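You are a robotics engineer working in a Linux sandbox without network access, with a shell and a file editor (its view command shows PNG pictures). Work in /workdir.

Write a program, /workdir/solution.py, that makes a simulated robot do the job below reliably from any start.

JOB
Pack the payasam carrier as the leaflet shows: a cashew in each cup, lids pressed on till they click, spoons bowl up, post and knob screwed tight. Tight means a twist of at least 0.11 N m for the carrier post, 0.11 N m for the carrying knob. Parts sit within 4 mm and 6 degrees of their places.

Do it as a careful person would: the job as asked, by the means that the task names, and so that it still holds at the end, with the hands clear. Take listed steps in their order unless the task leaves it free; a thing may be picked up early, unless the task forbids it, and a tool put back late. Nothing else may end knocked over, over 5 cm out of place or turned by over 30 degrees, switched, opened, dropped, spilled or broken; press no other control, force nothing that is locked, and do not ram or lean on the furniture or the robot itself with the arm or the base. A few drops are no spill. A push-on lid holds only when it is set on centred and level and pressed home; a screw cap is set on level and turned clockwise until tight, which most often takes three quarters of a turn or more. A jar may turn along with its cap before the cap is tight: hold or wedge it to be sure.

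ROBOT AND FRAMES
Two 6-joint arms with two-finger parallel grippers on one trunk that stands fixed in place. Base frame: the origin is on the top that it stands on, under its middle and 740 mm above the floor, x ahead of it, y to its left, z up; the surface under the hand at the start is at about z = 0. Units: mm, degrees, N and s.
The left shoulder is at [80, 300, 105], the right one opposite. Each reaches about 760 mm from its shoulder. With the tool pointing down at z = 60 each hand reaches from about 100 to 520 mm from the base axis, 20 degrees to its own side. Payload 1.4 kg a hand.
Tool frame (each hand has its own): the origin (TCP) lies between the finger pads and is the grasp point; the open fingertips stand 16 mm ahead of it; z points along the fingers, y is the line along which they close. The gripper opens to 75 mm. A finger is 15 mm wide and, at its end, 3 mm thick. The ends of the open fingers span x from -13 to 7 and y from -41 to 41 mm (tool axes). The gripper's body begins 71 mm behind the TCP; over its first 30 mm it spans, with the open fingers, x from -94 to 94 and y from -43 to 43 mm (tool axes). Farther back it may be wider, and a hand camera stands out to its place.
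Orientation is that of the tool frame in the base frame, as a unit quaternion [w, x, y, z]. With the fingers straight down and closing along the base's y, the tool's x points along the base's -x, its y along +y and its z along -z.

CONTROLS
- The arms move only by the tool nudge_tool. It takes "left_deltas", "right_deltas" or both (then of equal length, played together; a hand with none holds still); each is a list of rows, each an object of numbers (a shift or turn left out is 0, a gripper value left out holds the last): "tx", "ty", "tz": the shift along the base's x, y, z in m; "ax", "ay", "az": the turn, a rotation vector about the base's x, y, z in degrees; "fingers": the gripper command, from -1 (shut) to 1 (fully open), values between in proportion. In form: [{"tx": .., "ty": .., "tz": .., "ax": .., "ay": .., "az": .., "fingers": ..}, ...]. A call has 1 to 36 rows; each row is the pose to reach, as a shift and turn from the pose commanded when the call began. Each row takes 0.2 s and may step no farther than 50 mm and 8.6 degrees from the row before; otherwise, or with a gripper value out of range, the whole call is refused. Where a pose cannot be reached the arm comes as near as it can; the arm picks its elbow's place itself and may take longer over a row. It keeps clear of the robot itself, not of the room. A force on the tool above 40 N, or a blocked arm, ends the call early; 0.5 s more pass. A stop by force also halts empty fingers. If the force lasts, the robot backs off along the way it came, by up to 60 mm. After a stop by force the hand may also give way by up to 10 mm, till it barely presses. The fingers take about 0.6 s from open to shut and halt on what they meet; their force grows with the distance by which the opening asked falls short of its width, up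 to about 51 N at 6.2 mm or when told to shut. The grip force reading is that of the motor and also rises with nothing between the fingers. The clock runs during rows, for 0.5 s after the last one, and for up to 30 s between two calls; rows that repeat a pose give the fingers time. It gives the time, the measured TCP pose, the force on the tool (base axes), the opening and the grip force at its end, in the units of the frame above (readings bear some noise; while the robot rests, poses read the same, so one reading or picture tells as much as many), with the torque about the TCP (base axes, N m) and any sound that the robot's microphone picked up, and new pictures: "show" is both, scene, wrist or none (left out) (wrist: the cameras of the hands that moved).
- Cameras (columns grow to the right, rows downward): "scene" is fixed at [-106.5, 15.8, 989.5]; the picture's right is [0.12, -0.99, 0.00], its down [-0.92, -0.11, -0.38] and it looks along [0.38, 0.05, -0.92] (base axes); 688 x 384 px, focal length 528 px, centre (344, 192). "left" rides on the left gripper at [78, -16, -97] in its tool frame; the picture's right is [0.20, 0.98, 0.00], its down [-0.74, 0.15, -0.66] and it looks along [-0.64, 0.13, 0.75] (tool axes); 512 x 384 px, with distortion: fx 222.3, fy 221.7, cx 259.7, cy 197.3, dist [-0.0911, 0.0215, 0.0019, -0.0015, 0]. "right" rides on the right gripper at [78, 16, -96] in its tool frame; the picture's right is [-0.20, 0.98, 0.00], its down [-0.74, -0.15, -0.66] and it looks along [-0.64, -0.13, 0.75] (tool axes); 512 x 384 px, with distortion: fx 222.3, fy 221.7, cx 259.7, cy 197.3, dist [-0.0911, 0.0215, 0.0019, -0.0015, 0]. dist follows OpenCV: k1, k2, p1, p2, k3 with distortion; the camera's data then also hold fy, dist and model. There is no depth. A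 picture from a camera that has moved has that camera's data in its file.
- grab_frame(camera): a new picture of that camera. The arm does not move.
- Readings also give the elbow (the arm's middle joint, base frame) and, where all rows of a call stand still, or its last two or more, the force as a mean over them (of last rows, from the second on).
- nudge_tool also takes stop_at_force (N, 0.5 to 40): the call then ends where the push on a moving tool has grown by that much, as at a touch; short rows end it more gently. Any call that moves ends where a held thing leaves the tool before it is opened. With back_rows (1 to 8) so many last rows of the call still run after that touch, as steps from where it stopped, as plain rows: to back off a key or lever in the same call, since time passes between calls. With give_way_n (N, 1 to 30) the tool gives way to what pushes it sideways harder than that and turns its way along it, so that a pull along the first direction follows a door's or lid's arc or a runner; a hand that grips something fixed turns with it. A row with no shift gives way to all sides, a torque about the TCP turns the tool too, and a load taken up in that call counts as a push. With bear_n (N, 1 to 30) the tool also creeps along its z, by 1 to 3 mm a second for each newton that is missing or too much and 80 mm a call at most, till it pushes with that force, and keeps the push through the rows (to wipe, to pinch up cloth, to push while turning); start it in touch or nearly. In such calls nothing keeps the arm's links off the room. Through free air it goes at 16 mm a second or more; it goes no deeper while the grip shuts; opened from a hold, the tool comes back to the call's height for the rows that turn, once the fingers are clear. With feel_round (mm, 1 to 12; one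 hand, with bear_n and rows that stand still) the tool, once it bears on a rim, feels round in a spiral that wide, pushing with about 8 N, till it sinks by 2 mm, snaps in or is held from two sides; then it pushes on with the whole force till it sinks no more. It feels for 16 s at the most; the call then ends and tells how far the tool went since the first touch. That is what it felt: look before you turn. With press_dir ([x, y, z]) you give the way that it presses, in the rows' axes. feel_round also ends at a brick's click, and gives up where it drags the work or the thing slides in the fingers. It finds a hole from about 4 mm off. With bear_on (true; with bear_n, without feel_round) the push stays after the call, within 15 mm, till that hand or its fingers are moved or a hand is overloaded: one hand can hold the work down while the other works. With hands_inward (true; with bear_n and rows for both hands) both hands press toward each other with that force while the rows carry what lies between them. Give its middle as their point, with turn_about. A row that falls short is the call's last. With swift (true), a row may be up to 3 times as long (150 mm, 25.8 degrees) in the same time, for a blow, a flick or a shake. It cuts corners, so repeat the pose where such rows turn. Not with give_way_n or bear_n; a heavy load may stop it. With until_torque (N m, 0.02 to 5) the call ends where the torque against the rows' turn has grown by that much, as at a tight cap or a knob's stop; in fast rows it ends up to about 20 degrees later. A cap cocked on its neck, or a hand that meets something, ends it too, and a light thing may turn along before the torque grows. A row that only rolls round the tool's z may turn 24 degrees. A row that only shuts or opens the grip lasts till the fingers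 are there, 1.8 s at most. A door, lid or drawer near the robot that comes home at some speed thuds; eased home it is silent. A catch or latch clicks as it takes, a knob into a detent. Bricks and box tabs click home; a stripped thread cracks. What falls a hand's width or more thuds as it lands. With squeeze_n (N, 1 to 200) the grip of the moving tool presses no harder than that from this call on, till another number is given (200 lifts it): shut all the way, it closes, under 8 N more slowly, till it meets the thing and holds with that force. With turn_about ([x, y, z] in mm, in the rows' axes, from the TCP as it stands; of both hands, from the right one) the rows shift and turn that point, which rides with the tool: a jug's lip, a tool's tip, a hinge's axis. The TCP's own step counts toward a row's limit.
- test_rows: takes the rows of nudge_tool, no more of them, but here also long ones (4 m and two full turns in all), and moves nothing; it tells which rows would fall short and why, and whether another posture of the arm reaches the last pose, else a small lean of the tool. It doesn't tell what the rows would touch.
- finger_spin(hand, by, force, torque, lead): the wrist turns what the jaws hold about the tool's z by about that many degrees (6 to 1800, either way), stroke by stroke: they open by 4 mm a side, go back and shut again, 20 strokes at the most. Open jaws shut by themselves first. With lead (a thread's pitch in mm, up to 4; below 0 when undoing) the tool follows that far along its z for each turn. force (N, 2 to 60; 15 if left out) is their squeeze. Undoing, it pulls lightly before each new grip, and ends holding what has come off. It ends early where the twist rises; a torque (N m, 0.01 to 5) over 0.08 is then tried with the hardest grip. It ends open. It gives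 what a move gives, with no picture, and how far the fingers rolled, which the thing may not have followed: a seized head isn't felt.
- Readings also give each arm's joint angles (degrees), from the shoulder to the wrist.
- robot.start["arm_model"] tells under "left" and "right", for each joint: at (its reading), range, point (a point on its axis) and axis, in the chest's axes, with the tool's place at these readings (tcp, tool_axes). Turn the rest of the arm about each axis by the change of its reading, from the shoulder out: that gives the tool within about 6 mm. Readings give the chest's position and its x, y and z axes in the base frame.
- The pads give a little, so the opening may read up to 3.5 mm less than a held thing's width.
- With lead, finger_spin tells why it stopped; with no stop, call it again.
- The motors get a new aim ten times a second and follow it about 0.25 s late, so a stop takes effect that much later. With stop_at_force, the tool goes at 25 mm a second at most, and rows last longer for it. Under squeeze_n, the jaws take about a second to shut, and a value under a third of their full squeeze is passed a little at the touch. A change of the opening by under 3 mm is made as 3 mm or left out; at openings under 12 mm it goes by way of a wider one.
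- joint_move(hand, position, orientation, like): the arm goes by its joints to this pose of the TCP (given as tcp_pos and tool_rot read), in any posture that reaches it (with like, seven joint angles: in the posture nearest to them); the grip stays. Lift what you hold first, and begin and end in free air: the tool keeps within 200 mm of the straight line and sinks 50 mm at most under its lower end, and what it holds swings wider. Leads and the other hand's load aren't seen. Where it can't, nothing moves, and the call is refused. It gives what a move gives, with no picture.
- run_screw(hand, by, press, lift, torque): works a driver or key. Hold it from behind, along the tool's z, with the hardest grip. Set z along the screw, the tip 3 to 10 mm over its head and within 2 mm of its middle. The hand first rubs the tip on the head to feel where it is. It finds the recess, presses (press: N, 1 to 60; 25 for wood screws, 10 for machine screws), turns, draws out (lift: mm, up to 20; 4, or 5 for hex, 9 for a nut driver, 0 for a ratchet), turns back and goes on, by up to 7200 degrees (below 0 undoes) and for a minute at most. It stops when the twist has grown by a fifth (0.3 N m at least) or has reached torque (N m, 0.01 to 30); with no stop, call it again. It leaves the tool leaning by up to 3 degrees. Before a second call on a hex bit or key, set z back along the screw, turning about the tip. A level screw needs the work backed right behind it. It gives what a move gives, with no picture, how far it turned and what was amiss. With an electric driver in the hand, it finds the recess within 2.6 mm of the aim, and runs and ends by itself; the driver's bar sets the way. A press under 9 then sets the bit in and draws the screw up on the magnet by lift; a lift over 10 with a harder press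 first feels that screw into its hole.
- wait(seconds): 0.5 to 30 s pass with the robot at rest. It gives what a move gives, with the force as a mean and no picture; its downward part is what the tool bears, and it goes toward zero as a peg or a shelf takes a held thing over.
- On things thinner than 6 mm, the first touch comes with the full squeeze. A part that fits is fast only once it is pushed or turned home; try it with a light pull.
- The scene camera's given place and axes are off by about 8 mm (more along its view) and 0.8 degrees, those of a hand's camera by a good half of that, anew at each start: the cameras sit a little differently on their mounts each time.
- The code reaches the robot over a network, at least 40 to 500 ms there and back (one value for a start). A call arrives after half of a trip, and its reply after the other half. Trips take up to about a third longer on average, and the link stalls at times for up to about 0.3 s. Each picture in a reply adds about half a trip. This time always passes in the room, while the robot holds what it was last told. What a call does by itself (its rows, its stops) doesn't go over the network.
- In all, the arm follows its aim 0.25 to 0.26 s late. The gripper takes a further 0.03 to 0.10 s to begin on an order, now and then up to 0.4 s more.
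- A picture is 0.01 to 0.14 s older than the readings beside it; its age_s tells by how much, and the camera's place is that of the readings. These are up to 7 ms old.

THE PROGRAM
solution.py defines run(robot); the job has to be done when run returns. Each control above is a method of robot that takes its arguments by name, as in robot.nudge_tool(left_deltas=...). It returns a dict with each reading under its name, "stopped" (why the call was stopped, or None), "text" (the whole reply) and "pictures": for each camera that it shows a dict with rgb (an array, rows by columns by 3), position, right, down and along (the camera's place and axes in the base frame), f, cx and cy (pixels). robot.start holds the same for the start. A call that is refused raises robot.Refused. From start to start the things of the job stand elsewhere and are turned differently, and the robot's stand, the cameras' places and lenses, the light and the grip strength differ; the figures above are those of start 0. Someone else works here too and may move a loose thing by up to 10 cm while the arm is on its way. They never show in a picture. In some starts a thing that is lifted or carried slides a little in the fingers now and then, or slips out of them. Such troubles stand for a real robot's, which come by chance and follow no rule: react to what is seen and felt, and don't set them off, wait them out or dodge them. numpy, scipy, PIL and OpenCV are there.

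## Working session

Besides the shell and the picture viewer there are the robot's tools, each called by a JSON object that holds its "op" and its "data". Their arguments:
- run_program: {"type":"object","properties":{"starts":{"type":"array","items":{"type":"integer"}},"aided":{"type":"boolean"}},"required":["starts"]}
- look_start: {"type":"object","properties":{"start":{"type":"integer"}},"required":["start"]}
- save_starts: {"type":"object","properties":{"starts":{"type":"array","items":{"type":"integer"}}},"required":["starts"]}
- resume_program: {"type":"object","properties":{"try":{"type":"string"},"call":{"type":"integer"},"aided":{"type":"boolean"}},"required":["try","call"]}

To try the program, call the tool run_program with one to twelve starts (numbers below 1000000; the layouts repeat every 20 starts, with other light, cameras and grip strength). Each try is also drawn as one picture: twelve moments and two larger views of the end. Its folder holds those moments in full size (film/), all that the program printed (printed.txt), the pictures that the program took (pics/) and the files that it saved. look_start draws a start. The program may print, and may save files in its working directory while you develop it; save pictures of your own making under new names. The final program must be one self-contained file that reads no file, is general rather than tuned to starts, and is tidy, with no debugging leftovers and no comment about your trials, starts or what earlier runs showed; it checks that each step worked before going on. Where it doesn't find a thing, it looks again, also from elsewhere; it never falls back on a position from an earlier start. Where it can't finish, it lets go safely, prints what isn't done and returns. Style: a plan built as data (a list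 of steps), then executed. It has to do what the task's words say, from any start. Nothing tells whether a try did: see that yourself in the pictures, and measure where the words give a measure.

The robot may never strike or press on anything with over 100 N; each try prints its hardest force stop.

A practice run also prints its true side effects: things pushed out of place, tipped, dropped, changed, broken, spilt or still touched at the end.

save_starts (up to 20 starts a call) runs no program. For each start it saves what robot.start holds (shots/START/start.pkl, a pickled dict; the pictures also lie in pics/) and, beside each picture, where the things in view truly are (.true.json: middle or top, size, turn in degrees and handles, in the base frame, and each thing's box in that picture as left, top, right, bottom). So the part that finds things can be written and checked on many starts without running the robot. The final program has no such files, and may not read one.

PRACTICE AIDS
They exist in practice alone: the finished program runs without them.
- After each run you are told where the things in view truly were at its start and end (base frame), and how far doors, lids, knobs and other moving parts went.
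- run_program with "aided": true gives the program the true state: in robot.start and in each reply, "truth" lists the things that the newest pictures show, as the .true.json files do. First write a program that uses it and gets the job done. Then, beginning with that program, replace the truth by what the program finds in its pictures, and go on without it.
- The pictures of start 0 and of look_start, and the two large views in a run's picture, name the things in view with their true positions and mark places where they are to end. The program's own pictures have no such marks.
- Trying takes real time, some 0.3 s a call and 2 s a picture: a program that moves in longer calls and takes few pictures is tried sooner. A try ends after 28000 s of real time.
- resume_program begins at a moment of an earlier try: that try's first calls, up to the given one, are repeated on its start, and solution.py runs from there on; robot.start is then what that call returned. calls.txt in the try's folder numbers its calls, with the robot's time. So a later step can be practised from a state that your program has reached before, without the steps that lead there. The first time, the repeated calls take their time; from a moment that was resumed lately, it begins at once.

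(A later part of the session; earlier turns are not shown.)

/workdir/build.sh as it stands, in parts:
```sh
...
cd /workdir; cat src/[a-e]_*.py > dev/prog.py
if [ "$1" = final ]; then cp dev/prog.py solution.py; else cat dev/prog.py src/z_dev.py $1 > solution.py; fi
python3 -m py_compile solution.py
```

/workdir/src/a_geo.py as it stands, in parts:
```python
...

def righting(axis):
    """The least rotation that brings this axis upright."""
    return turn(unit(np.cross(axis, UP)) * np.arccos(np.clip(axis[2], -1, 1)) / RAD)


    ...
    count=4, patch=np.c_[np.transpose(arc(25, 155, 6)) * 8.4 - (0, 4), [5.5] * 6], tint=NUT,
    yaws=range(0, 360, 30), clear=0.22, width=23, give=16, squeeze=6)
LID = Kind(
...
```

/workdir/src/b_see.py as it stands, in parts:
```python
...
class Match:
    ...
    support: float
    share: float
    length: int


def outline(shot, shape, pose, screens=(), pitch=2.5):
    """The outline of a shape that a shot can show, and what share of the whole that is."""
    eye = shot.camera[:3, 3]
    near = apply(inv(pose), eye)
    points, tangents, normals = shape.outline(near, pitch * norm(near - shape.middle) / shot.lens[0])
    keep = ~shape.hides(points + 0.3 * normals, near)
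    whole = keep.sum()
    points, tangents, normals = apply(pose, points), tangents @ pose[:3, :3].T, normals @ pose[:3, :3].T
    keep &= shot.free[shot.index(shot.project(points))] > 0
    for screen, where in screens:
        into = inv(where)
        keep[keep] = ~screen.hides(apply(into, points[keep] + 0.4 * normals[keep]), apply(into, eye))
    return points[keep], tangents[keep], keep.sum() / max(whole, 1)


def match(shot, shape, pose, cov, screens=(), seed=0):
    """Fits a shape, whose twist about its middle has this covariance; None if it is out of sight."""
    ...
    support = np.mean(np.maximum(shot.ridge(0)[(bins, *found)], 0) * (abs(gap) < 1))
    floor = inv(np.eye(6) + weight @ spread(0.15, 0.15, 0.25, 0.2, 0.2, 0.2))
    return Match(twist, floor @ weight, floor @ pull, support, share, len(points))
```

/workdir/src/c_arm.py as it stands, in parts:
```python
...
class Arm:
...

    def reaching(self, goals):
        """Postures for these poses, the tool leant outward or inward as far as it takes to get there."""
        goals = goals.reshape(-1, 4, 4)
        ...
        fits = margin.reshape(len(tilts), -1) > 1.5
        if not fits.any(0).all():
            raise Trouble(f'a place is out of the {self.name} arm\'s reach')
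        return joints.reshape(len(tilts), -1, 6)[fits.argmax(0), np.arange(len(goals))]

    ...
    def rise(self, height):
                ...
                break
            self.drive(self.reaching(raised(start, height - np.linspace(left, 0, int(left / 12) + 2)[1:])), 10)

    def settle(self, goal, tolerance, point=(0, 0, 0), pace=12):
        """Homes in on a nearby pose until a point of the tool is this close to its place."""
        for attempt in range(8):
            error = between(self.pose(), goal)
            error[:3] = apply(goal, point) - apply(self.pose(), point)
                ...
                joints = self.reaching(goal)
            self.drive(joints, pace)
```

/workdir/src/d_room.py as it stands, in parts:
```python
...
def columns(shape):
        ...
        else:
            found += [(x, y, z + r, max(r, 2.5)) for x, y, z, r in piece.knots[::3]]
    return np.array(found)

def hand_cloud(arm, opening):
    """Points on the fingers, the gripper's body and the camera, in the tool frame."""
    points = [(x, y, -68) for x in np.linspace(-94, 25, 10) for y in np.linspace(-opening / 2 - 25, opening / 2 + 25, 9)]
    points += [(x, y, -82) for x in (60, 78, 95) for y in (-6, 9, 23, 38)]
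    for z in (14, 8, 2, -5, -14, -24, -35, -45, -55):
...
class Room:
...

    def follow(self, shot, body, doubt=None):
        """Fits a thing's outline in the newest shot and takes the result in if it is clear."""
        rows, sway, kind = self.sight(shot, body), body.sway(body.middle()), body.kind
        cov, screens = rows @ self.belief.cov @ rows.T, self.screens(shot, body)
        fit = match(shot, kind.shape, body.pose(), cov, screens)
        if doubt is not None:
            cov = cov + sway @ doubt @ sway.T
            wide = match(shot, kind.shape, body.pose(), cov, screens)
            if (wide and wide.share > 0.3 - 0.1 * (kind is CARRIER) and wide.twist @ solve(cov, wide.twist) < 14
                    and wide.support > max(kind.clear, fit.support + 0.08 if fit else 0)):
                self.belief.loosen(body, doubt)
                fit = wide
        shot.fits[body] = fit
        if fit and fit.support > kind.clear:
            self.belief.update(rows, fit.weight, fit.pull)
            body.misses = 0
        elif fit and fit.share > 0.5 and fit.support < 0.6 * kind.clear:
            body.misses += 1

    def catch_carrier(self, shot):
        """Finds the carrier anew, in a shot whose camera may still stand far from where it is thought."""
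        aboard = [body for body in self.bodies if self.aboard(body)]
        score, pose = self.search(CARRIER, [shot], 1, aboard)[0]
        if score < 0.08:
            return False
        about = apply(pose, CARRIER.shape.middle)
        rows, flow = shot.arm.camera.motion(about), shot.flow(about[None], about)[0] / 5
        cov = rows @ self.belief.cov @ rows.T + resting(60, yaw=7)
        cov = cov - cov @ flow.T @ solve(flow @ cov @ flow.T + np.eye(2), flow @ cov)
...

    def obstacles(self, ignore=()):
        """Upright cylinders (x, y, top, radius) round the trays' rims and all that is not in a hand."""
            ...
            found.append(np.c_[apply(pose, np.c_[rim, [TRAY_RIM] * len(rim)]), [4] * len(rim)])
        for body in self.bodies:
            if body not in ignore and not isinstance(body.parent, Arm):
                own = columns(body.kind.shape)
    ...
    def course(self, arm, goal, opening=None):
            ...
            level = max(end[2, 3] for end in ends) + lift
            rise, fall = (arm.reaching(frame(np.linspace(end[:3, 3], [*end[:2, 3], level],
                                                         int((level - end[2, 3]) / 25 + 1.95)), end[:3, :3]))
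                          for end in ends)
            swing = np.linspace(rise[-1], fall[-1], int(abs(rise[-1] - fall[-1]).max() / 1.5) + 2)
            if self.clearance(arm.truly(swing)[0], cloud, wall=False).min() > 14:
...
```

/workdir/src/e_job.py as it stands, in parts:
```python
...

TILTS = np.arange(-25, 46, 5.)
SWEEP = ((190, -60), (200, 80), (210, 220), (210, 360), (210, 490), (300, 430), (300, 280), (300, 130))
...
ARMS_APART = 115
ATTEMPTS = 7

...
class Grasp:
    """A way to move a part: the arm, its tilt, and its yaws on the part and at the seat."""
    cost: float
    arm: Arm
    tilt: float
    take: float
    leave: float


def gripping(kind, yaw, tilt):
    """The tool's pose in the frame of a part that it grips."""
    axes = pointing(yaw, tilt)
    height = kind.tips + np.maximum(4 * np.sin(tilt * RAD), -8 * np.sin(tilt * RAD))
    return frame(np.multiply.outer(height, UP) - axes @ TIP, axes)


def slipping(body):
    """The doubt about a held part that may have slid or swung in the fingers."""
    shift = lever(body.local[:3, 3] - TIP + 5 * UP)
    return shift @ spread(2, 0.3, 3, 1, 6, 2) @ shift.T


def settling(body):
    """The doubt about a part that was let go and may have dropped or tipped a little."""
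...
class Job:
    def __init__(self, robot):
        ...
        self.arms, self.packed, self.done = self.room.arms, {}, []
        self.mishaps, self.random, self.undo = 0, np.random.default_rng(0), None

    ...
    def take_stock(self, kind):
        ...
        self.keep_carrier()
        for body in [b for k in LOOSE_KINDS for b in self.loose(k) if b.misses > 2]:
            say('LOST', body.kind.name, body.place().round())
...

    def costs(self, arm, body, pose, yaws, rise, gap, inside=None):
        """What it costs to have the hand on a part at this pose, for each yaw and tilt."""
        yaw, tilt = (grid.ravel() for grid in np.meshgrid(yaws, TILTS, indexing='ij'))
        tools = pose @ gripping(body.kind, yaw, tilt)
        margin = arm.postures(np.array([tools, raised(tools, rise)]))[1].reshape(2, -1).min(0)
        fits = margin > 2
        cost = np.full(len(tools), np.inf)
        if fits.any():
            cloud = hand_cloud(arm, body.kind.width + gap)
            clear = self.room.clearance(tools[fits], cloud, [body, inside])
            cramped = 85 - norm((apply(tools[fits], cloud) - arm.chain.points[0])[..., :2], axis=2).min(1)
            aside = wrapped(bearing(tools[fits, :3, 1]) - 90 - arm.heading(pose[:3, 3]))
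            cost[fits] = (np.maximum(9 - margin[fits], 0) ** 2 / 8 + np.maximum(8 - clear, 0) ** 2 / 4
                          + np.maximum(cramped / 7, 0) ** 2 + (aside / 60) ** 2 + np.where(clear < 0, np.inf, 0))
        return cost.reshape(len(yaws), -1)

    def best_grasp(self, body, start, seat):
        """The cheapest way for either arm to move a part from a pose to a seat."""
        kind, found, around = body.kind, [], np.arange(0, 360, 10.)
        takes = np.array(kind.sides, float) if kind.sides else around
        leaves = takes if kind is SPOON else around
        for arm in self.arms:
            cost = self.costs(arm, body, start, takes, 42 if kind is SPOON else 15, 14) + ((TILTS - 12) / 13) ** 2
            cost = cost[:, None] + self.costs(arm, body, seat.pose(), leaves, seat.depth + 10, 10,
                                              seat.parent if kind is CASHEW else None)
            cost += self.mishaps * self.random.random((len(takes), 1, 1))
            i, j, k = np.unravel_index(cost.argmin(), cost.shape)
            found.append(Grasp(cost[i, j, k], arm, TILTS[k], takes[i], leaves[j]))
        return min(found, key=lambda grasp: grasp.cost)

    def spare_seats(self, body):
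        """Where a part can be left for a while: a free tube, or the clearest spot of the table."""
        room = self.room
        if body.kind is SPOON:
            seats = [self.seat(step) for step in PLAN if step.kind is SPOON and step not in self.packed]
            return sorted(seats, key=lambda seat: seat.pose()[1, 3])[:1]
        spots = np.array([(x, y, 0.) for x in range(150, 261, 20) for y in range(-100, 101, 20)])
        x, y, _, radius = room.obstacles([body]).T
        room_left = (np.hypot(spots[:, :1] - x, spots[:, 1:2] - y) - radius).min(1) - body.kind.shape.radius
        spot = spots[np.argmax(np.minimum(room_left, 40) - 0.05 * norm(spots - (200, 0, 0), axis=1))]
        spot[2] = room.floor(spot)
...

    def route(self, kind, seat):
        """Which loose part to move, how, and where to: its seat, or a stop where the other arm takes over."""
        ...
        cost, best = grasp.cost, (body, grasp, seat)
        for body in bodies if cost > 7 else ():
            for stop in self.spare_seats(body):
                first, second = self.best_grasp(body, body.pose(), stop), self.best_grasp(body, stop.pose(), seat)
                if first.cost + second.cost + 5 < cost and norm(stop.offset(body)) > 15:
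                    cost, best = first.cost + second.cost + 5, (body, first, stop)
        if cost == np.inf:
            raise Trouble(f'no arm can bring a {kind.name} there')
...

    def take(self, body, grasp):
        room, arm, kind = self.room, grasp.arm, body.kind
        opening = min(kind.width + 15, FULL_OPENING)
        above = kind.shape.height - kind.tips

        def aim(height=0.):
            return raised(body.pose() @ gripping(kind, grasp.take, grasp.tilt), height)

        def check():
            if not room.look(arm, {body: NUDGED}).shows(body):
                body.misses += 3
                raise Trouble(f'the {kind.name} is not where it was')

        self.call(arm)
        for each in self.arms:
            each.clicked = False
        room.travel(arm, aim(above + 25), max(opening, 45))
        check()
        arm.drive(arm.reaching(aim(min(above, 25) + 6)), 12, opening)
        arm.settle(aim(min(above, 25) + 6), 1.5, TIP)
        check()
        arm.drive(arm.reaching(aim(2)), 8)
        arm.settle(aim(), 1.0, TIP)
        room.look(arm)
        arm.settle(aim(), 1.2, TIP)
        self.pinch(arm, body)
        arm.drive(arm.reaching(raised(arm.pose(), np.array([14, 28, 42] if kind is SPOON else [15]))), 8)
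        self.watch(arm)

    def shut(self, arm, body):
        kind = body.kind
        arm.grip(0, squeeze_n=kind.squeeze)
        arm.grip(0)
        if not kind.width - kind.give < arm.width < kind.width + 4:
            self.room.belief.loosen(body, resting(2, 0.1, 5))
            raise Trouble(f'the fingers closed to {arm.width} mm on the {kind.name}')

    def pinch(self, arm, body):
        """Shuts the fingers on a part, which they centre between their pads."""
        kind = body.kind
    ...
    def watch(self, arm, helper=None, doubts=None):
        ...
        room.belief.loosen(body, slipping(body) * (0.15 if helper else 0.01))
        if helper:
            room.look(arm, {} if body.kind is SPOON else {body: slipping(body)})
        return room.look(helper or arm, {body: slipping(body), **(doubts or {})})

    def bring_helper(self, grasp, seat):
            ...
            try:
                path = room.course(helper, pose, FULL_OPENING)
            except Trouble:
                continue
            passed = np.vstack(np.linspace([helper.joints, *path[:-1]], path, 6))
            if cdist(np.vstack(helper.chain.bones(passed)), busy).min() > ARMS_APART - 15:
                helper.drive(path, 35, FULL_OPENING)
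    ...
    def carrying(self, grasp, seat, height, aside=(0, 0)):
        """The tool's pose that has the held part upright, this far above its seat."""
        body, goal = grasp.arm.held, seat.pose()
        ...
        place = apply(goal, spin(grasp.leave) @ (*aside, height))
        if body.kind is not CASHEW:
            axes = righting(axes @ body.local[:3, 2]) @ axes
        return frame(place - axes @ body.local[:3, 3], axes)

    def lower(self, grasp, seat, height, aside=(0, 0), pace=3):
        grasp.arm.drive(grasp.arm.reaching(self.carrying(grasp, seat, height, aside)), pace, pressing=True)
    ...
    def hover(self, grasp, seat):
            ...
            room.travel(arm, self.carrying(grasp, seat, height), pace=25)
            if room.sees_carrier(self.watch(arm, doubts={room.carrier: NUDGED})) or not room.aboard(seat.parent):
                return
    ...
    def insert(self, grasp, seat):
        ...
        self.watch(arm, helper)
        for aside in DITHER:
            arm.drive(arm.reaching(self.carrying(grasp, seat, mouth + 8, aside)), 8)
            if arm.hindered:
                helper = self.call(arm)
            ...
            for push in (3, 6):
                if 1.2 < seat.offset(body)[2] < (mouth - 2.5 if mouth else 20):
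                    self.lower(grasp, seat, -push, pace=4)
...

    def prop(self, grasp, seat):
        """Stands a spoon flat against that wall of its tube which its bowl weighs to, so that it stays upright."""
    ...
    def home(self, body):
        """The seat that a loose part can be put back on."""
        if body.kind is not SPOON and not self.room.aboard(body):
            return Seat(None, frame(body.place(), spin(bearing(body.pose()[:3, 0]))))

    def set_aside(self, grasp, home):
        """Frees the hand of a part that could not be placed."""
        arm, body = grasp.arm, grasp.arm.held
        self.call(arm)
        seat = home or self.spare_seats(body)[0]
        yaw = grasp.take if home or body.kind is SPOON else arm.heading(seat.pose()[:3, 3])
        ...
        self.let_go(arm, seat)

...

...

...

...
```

```bash
cd /workdir && cat dev/ed.py && python3 - <<'EOF'
import sys; sys.path.insert(0,'dev')
from ed import *
# ---- fitting
sub('b_see.py','''    share: float
    length: int

''','''    share: float
    length: int

    def soften(self, cov):
        """Allows for an error of the model, which no number of edge points averages out."""
        gain = inv(np.eye(6) + self.weight @ cov)
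        self.weight, self.pull = gain @ self.weight, gain @ self.pull
        return self


def guesses(doubt):
    """Twists to start a search from, several if a thing may have turned far, and the doubt round each."""
    axis = 3 + doubt.diagonal()[3:].argmax()
    sigma = np.sqrt(doubt[axis, axis])
    if sigma < 20:
        return np.zeros((1, 6)), doubt
    way, count = doubt[axis] / sigma, int(sigma / 8)
    return np.outer(np.arange(-count, count + 1) * 20 / sigma, way), doubt - np.outer(way, way) * (1 - 64 / sigma ** 2)

''')
sub('b_see.py','''    floor = inv(np.eye(6) + weight @ spread(0.15, 0.15, 0.25, 0.2, 0.2, 0.2))
    return Match(twist, floor @ weight, floor @ pull, support, share, len(points))''',
'''    return Match(twist, weight, pull, support, share, len(points)).soften(spread(0.15, 0.15, 0.25, 0.2, 0.2, 0.2))''')
# ---- room
cut('d_room.py','    def follow(self','    def catch_carrier','''    def follow(self, shot, body, doubt=None):
        """Fits a thing's outline in the newest shot and takes the result in if it is clear."""
        rows, sway, kind = self.sight(shot, body), body.sway(body.middle()), body.kind
        cov, screens = rows @ self.belief.cov @ rows.T, self.screens(shot, body)
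        fit = match(shot, kind.shape, body.pose(), cov, screens)
        if doubt is not None:
            twists, rest = guesses(doubt)
            cov, least, best = cov + sway @ rest @ sway.T, max(kind.clear, fit.support + 0.08 if fit else 0), None
            for twist in twists:
                wide = match(shot, kind.shape, body.base() @ twisted(body.local, twist), cov, screens)
                if (wide and wide.support > least and wide.share > 0.3 - 0.1 * (kind is CARRIER)
                        and wide.twist @ solve(cov, wide.twist) < 14):
                    fit, least, best = wide, wide.support, twist
            if best is not None:
                body.correct(best)
                self.belief.loosen(body, rest)
                rows = self.sight(shot, body)
        shot.fits[body] = fit
        if fit and fit.support > kind.clear:
            if body.parent is shot.arm:
                depth = np.r_[body.middle() - shot.camera[:3, 3], 0, 0, 0] * 0.7 / kind.shape.size
                fit.soften(np.outer(depth, depth))
            self.belief.update(rows, fit.weight, fit.pull)
            body.misses = 0
        elif fit and fit.share > 0.5 and fit.support < 0.6 * kind.clear:
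            body.misses += 1

''')
sub('d_room.py','''found += [(x, y, z + r, max(r, 2.5)) for x, y, z, r in piece.knots[::3]]''','''found += [(x, y, z + r, 8) for x, y, z, r in piece.knots[::3]]''')
sub('d_room.py','''    points = [(x, y, -68) for x in np.linspace(-94, 25, 10) for y in np.linspace(-opening / 2 - 25, opening / 2 + 25, 9)]
''','''    half = opening / 2 + 25
    points = [(x, y, -68) for x in np.linspace(-94, 25, 11) for y in np.linspace(-half, half, int(half / 5) + 2)]
''')
cut('d_room.py','    def obstacles(self','        for body in self.bodies:\n            if body not in ignore and not isinstance','''    def rims(self):
        """Upright cylinders (x, y, top, radius) along the trays' rims."""
        found = [np.zeros((0, 4))]
        for pose, half in self.trays:
            corners = (half - 3.5) * [(1, 1), (-1, 1), (-1, -1), (1, -1), (1, 1)]
            rim = np.vstack([np.linspace(a, b, 45) for a, b in zip(corners, corners[1:])])
            found.append(np.c_[apply(pose, np.c_[rim, [TRAY_RIM] * len(rim)]), [4] * len(rim)])
        return np.vstack(found)

    def obstacles(self, ignore=()):
        """Such cylinders round the rims and all that is not in a hand."""
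        found = [self.rims()]
''')
sub('d_room.py','''            rise, fall = (arm.reaching(frame(np.linspace(end[:3, 3], [*end[:2, 3], level],
                                                         int((level - end[2, 3]) / 25 + 1.95)), end[:3, :3]))
                          for end in ends)
''','''            heights = [np.linspace(0, level - end[2, 3], int((level - end[2, 3]) / 25 + 1.95)) for end in ends]
            rise, fall = (arm.reaching(raised(end, height), roughly=True) for end, height in zip(ends, heights))
''')
# ---- arm
sub('c_arm.py','''    def reaching(self, goals):
        """Postures for these poses, the tool leant outward or inward as far as it takes to get there."""''','''    def reaching(self, goals, roughly=False):
        """Postures for these poses, the tool leant outward or inward as far as it takes to get there."""''')
sub('c_arm.py','''        if not fits.any(0).all():
            raise Trouble(f'a place is out of the {self.name} arm\\'s reach')
        return joints.reshape(len(tilts), -1, 6)[fits.argmax(0), np.arange(len(goals))]''','''        if not (roughly or fits.any(0).all()):
            raise Trouble(f'a place is out of the {self.name} arm\\'s reach')
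        joints = joints.reshape(len(tilts), -1, 6)[fits.argmax(0), np.arange(len(goals))]
        return np.clip(joints, self.chain.low + 1.5, self.chain.high - 1.5)''')
sub('c_arm.py','''            self.drive(self.reaching(raised(start, height - np.linspace(left, 0, int(left / 12) + 2)[1:])), 10)''',
'''            self.drive(self.reaching(raised(start, height - np.linspace(left, 0, int(left / 12) + 2)[1:]), True), 10)''')
sub('c_arm.py','''        for attempt in range(8):
            error''','''        balked = 0
        for attempt in range(8):
            error''')
sub('c_arm.py','''            self.drive(joints, pace)
''','''            before = apply(self.pose(), point)
            self.drive(joints, pace)
            gain = (apply(self.pose(), point) - before) @ unit(error[:3])
            balked = balked + 1 if norm(error[:3]) > 3.5 and gain < 0.25 * norm(error[:3]) else 0
            if balked == 2:
                raise Trouble(f'something is in the {self.name} hand\\'s way')
''')
sub('a_geo.py','clear=0.22, width=23, give=16, squeeze=6)','clear=0.24, width=23, give=16, squeeze=6)')
# ---- job
sub('e_job.py','TILTS = np.arange(-25, 46, 5.)','TILTS = np.arange(-30, 46, 5.)')
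sub('e_job.py','ATTEMPTS = 7','ATTEMPTS = 10')
sub('e_job.py','''    """A way to move a part: the arm, its tilt, and its yaws on the part and at the seat."""
    cost: float
    arm: Arm
    tilt: float
    take: float
    leave: float
''','''    """A way to move a part: the arm, its tilt, its yaws on the part and at the seat, and how far off it closes."""
    cost: float
    arm: Arm
    tilt: float
    take: float
    leave: float
    shift: np.ndarray = None
''')
cut('e_job.py','def gripping(','def settling','''def gripping(kind, yaw, tilt):
    """The tool's pose in the frame of a part that it grips, with the fingers' lowest corner on the part."""
    axes, edge = pointing(yaw, tilt), np.clip(0.3 * tilt, -7, 0)
    height = kind.tips + np.maximum(4 * np.sin(tilt * RAD), -(8 + edge) * np.sin(tilt * RAD))
    return frame(np.multiply.outer(height, UP) - axes @ TIP - axes[..., 0] * np.expand_dims(edge, -1), axes)


def slipping(body, swing=6):
    """The doubt about a held part that may have slid or swung in the fingers."""
    shift = lever(body.local[:3, 3] - TIP + 5 * UP)
    return shift @ spread(2, 0.3, 3, 1, swing, 2) @ shift.T


''')
sub('e_job.py','''        self.mishaps, self.random, self.undo = 0, np.random.default_rng(0), None''','''        self.tried, self.undo = [], None''')
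sub('e_job.py','''        for body in [b for k in LOOSE_KINDS for b in self.loose(k) if b.misses > 2]:''',
'''        for body in [b for k in LOOSE_KINDS if k is kind or k is not SPOON for b in self.loose(k) if b.misses > 2]:''')
cut('e_job.py','    def costs(self','    def route(self','''    def costs(self, arm, body, pose, yaws, rise, gap, inside=None):
        """What it costs to have the hand on a part at this pose, for each yaw and tilt."""
        room = self.room
        yaw, tilt = (grid.ravel() for grid in np.meshgrid(yaws, TILTS, indexing='ij'))
        tools = pose @ gripping(body.kind, yaw, tilt)
        margin = arm.postures(np.array([tools, raised(tools, rise)]))[1].reshape(2, -1).min(0)
        fits = margin > 2
        cost, tools = np.full(len(tools), np.inf), tools[fits]
        if fits.any():
            cloud = hand_cloud(arm, body.kind.width + gap)
            clear = room.clearance(tools, cloud, [body, inside])
            if body.kind is CASHEW and not inside:
                clear = np.minimum(room.clearance(tools, hand_cloud(arm, 17), [body]), np.maximum(clear, 2))
            cramped = np.max([keep - norm((apply(tools, cloud) - each.chain.points[0])[..., :2], axis=2).min(1)
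                              for each, keep in ((arm, 85), (room.other(arm), 140))], 0)
            aside = wrapped(bearing(tools[:, :3, 1]) - 90 - arm.heading(pose[:3, 3]))
            cost[fits] = (np.maximum(9 - margin[fits], 0) ** 2 / 8 + np.maximum(8 - clear, 0) ** 2 / 4
                          + np.maximum(cramped / 7, 0) ** 2 + (aside / 60) ** 2 + np.where(clear < 0, np.inf, 0))
        return cost.reshape(len(yaws), -1)

    def shifts(self, body, place):
        """How far off a part the fingers may close: so they sweep a cashew away from a rim."""
        gaps = (place - self.room.rims()[:, :3]) * [1, 1, 0]
        near = norm(gaps, axis=1) + 1
        if body.kind is not CASHEW or near.min(initial=99) > 35:
            return np.zeros((1, 3))
        return np.outer((0, 4, 8, 12), unit(near ** -4 @ gaps))

    def best_grasp(self, body, start, seat):
        """The cheapest way for either arm to move a part from a pose to a seat, unlike those that failed."""
        kind, found, around = body.kind, [], np.arange(0, 360, 10.)
        takes = np.array(kind.sides, float) if kind.sides else around
        leaves, headings = takes if kind is SPOON else around, takes + bearing(start[:3, 0])
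        for arm in self.arms:
            leaving = self.costs(arm, body, seat.pose(), leaves, seat.depth + 10, 10,
                                 seat.parent if kind is CASHEW else None)
            liking = ((TILTS - 12) / 13) ** 2 + sum(
                1 + 5 * np.exp(-(wrapped(headings[:, None] - heading) / 30) ** 2 - ((TILTS - grasp.tilt) / 20) ** 2)
                for grasp, place, heading in self.tried if grasp.arm is arm and norm(place - start[:3, 3]) < 25)
            for shift in self.shifts(body, start[:3, 3]):
                cost = self.costs(arm, body, frame(shift) @ start, takes, 42 if kind is SPOON else 15, 14)
                cost += liking + np.square(shift @ spin(headings) / (3, 5, 1)).sum(1, keepdims=True)
                cost = cost[:, None] + leaving
                i, j, k = np.unravel_index(cost.argmin(), cost.shape)
                found.append(Grasp(cost[i, j, k], arm, TILTS[k], takes[i], leaves[j], shift))
        return min(found, key=lambda grasp: grasp.cost)

    def clear_spot(self, body):
        """The seat on the table, between the arms, that has most room round it."""
        room = self.room
        spots = np.array([(x, y, 0.) for x in range(150, 261, 20) for y in range(-100, 101, 20)])
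        x, y, _, radius = room.obstacles([body]).T
        room_left = (np.hypot(spots[:, :1] - x, spots[:, 1:2] - y) - radius).min(1) - body.kind.shape.radius
        spot = spots[np.argmax(np.minimum(room_left, 40) - 0.05 * norm(spots - (200, 0, 0), axis=1))]
        return Seat(None, frame(spot + room.floor(spot) * UP))

    def spare_seat(self, body):
        """Where a part can be left for a while: a spoon in a free tube, anything else on the table."""
        if body.kind is not SPOON:
            return self.clear_spot(body)
        seats = [self.seat(step) for step in PLAN if step.kind is SPOON and step not in self.packed]
        return min(seats, key=lambda seat: seat.pose()[1, 3])

''')
sub('e_job.py','''        for body in bodies if cost > 7 else ():
            for stop in self.spare_seats(body):
                first, second = self.best_grasp(body, body.pose(), stop), self.best_grasp(body, stop.pose(), seat)
                if first.cost + second.cost + 5 < cost and norm(stop.offset(body)) > 15:
                    cost, best = first.cost + second.cost + 5, (body, first, stop)
''','''        for body in bodies if cost > 7 else ():
            stop = self.spare_seat(body)
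            first, second = self.best_grasp(body, body.pose(), stop), self.best_grasp(body, stop.pose(), seat)
            if first.cost + second.cost + 5 < cost and norm(stop.offset(body)) > 15:
                cost, best = first.cost + second.cost + 5, (body, first, stop)
''')
cut('e_job.py','    def take(self','    def shut(self','''    def take(self, body, grasp):
        room, arm, kind = self.room, grasp.arm, body.kind
        opening = min(kind.width + 15, FULL_OPENING)
        above = kind.shape.height - kind.tips
        close = min(above, 25) + 6

        def aim(height=0.):
            return frame(grasp.shift + height * UP) @ body.pose() @ gripping(kind, grasp.take, grasp.tilt)

        def check():
            before = bearing(body.pose()[:3, 0])
            if not room.look(arm, {body: resting(5, 0.1, 45) if kind is CASHEW else NUDGED}).shows(body):
                body.misses += 3
                raise Trouble(f'the {kind.name} is not where it was')
            if not kind.sides:
                grasp.take += before - bearing(body.pose()[:3, 0])

        self.call(arm)
        for each in self.arms:
            each.clicked = False
        room.travel(arm, aim(above + 25), max(opening, 45))
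        check()
        self.tried.append((grasp, body.place(), grasp.take + bearing(body.pose()[:3, 0])))
        arm.drive(arm.reaching(aim(close)), 12, opening)
        arm.settle(aim(close), 1.5, TIP)
        check()
        if grasp.shift.any():
            arm.settle(aim(close), 0.7, TIP)
            arm.drive(arm.reaching(aim(-1)), 4)
        else:
            arm.drive(arm.reaching(aim(2)), 8)
            arm.settle(aim(), 1.0, TIP)
            room.look(arm)
            arm.settle(aim(), 1.2, TIP)
        self.pinch(arm, body)
        arm.drive(arm.reaching(raised(arm.pose(), np.array([14, 28, 42] if kind is SPOON else [15]))), 8)
        self.watch(arm)

''')
sub('e_job.py','''        if helper:
            room.look(arm, {} if body.kind is SPOON else {body: slipping(body)})
        return room.look(helper or arm, {body: slipping(body), **(doubts or {})})''','''        shot = room.look(arm, {} if helper and body.kind is SPOON else
                         {body: slipping(body, 25 if body.kind is WASHER else 6), **(doubts or {})})
        return room.look(helper, {body: slipping(body)}) if helper else shot''')
sub('e_job.py','''            try:
                path = room.course(helper, pose, FULL_OPENING)
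            except Trouble:
                continue
''','''            path = room.course(helper, pose, FULL_OPENING)
''')
sub('e_job.py','''        """The tool's pose that has the held part upright, this far above its seat."""''','''        """The tool's pose that has the held part upright, this far above its seat, and the fingers off the table."""''')
sub('e_job.py','''        if body.kind is not CASHEW:
            axes = righting(axes @ body.local[:3, 2]) @ axes
        return frame(place - axes @ body.local[:3, 3], axes)
''','''        if body.kind is not CASHEW:
            axes = righting(axes @ body.local[:3, 2], 20) @ axes
        pose = frame(place - axes @ body.local[:3, 3], axes)
        return raised(pose, max(self.room.floor(place) + height - apply(pose, TIP)[2], 0))
''')
sub('a_geo.py','''def righting(axis):
    """The least rotation that brings this axis upright."""
    return turn(unit(np.cross(axis, UP)) * np.arccos(np.clip(axis[2], -1, 1)) / RAD)''','''def righting(axis, most=180):
    """The least rotation that brings this axis upright, or as much of it as is allowed."""
    return turn(unit(np.cross(axis, UP)) * min(np.arccos(np.clip(axis[2], -1, 1)) / RAD, most))''')
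sub('e_job.py','''            if room.sees_carrier(self.watch(arm, doubts={room.carrier: NUDGED})) or not room.aboard(seat.parent):''','''            if room.sees_carrier(self.watch(arm, doubts={room.carrier: NUDGED})):''')
sub('e_job.py','''        for aside in DITHER:
            arm.drive(arm.reaching(self.carrying(grasp, seat, mouth + 8, aside)), 8)
''','''        start = body.local
        for aside in DITHER:
            slid = between(start, body.local)
            if body.kind not in (SPOON, CASHEW) and (abs(slid[4]) > 20 or slid[2] < -7):
                raise Trouble(f'the {body.kind.name} has shifted in the fingers')
            arm.drive(arm.reaching(self.carrying(grasp, seat, mouth + 8, aside)), 8)
''')
sub('e_job.py','''                if 1.2 < seat.offset(body)[2] < (mouth - 2.5 if mouth else 20):''','''                if 1.2 < seat.offset(body)[2] < mouth - 2.5 and lean(body.pose()) < 6:''')
sub('e_job.py','''    def prop(self''','''    def set_down(self, grasp, seat):
        """Stands the held part on the table."""
        arm = grasp.arm
        self.room.travel(arm, self.carrying(grasp, seat, 25), pace=25)
        self.watch(arm)
        arm.drive(arm.reaching(self.carrying(grasp, seat, 12)), 8)
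        arm.settle(self.carrying(grasp, seat, 9), 2, arm.held.local[:3, 3])
        self.lower(grasp, seat, -2)

    def bring(self, grasp, seat):
        """Puts the held part on a seat and returns a shot of it there."""
        body = grasp.arm.held
        helper = self.insert(grasp, seat) if seat.parent else self.set_down(grasp, seat)
        shot = self.let_go(grasp.arm, seat)
        if helper and body.kind is SPOON:
            self.room.look(helper, {body: settling(body)})
        return shot

    def prop(self''')
cut('e_job.py','    def set_aside(self','    # ---- fastening','''    def set_aside(self, grasp, home):
        """Frees the hand of a part that could not be placed."""
        arm, body = grasp.arm, grasp.arm.held
        self.call(arm)
        seat = home or self.spare_seat(body)
        yaw = grasp.take if home or body.kind is SPOON else arm.heading(seat.pose()[:3, 3])
        self.bring(Grasp(0, arm, grasp.tilt, yaw, yaw), seat)

    def move(self, kind, seat):
        """Brings a loose part to a seat, handing it over on the way if that is easier."""
        for _ in range(3):
            self.take_stock(kind)
            body, grasp, stop = self.route(kind, seat)
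            say('ROUTE', kind.name, body.place().round(), stop.pose()[:3, 3].round(), round(grasp.cost, 1), grasp.arm.name, grasp.tilt, round(wrapped(grasp.take + bearing(body.pose()[:3, 0]))), grasp.leave, grasp.shift.round(), 'direct' if stop is seat else 'relay')
            self.undo = grasp, self.home(body)
            self.take(body, grasp)
            say('  width', grasp.arm.width)
            shot = self.bring(grasp, stop)
            if stop is seat:
                self.confirm(grasp.arm, shot, body, seat)
                return body
        raise Trouble(f'the {kind.name} did not get to its seat')

    def recover(self):
        """After a mishap, sets down what is still held and gets both hands free."""
        for arm in self.arms:
            body = arm.held
            if body:
                arm.grip(0)
            if self.holding(arm):
                arm.rise(15)
                self.set_aside(*self.undo)
                continue
            if body:
                arm.held = None
                body.attach(None, frame(body.place() * [1, 1, 0]), NUDGED)
                body.misses = 3
            arm.grip(min(arm.width + 12, FULL_OPENING))
            arm.rise(np.clip(150 - arm.place()[2], 0, 45))

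''')
sub('e_job.py','''        if body.kind is not SPOON and not self.room.aboard(body):
            return Seat(None''','''        if body.kind not in (SPOON, CASHEW) and not self.room.aboard(body):
            return Seat(None''')
sub('e_job.py','''        for self.mishaps in range(ATTEMPTS):
            try:
                if self.mishaps:
                    self.recover()''','''        self.tried = []
        for mishaps in range(ATTEMPTS):
            try:
                if mishaps:
                    self.recover()''')
sub('z_dev.py',"dict(done=list(job.packed), mishaps=0, random=np.random.default_rng(0), undo=None)","dict(done=list(job.packed), tried=[], undo=None)")
EOF
./build.sh && grep -n "spare_seats\|mishaps\|self.random" src/e_job.py
```

```text
def sub(f,a,b,n=1):
    f='/workdir/src/'+f; s=open(f).read(); assert s.count(a)>=1,(f,a); open(f,'w').write(s.replace(a,b) if n==0 else s.replace(a,b,n))
def cut(f,a,b,new):
    f='/workdir/src/'+f; s=open(f).read(); i=s.index(a); j=s.index(b,i+1) if b else len(s); open(f,'w').write(s[:i]+new+s[j:])
673:        for mishaps in range(ATTEMPTS):
675:                if mishaps:
```

```bash
cd /workdir && ls && ls dev && wc -l src/* && cat build.sh && ls runs | tail -20
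```

```text
__pycache__
build.sh
dev
kin0.py
pics
runs
shots
solution.py
src
src_bak1
src_bak2
src_bak3
start0
v
MN.pkl
ba1.pkl
ba1.py
ba2.pkl
ba2.py
base0.py
cl.py
crop.py
ed.py
fing1.py
fing2.py
fing3.pkl
fing3.py
fr2.py
fric.py
jl.py
kfit.py
kin.py
ld.py
mont.py
ov.py
prog.py
prog027.py
rp.py
rp2.py
rp3.py
rz.py
sp.sh
sum.sh
t1.py
t10.py
t11.py
t12.py
t13.py
t2.py
t20.py
t21.py
t22.py
t23.py
t24.py
t25.py
t3.py
t4.py
t5.py
t6.py
t7.py
t8.py
t9.py
tr.sh
vis0.py
x1.py
x2.py
x3.py
x4.py
x5.py
x6.py
x7.py
x8.py
  293 src/a_geo.py
  232 src/b_see.py
  234 src/c_arm.py
  316 src/d_room.py
  735 src/e_job.py
  102 src/z_dev.py
 1912 total
#!/bin/bash
cd /workdir; cat src/[a-e]_*.py > dev/prog.py
if [ "$1" = final ]; then cp dev/prog.py solution.py; else cat dev/prog.py src/z_dev.py $1 > solution.py; fi
python3 -m py_compile solution.py
023_start9
024_start2
024_start3
024_start5
024_start8
025_start2
025_start5
025_start8
026_start18
026_start5
026_start8
027_start0
027_start1
027_start16
027_start17
027_start19
027_start2
027_start5
027_start9
028_start16
```

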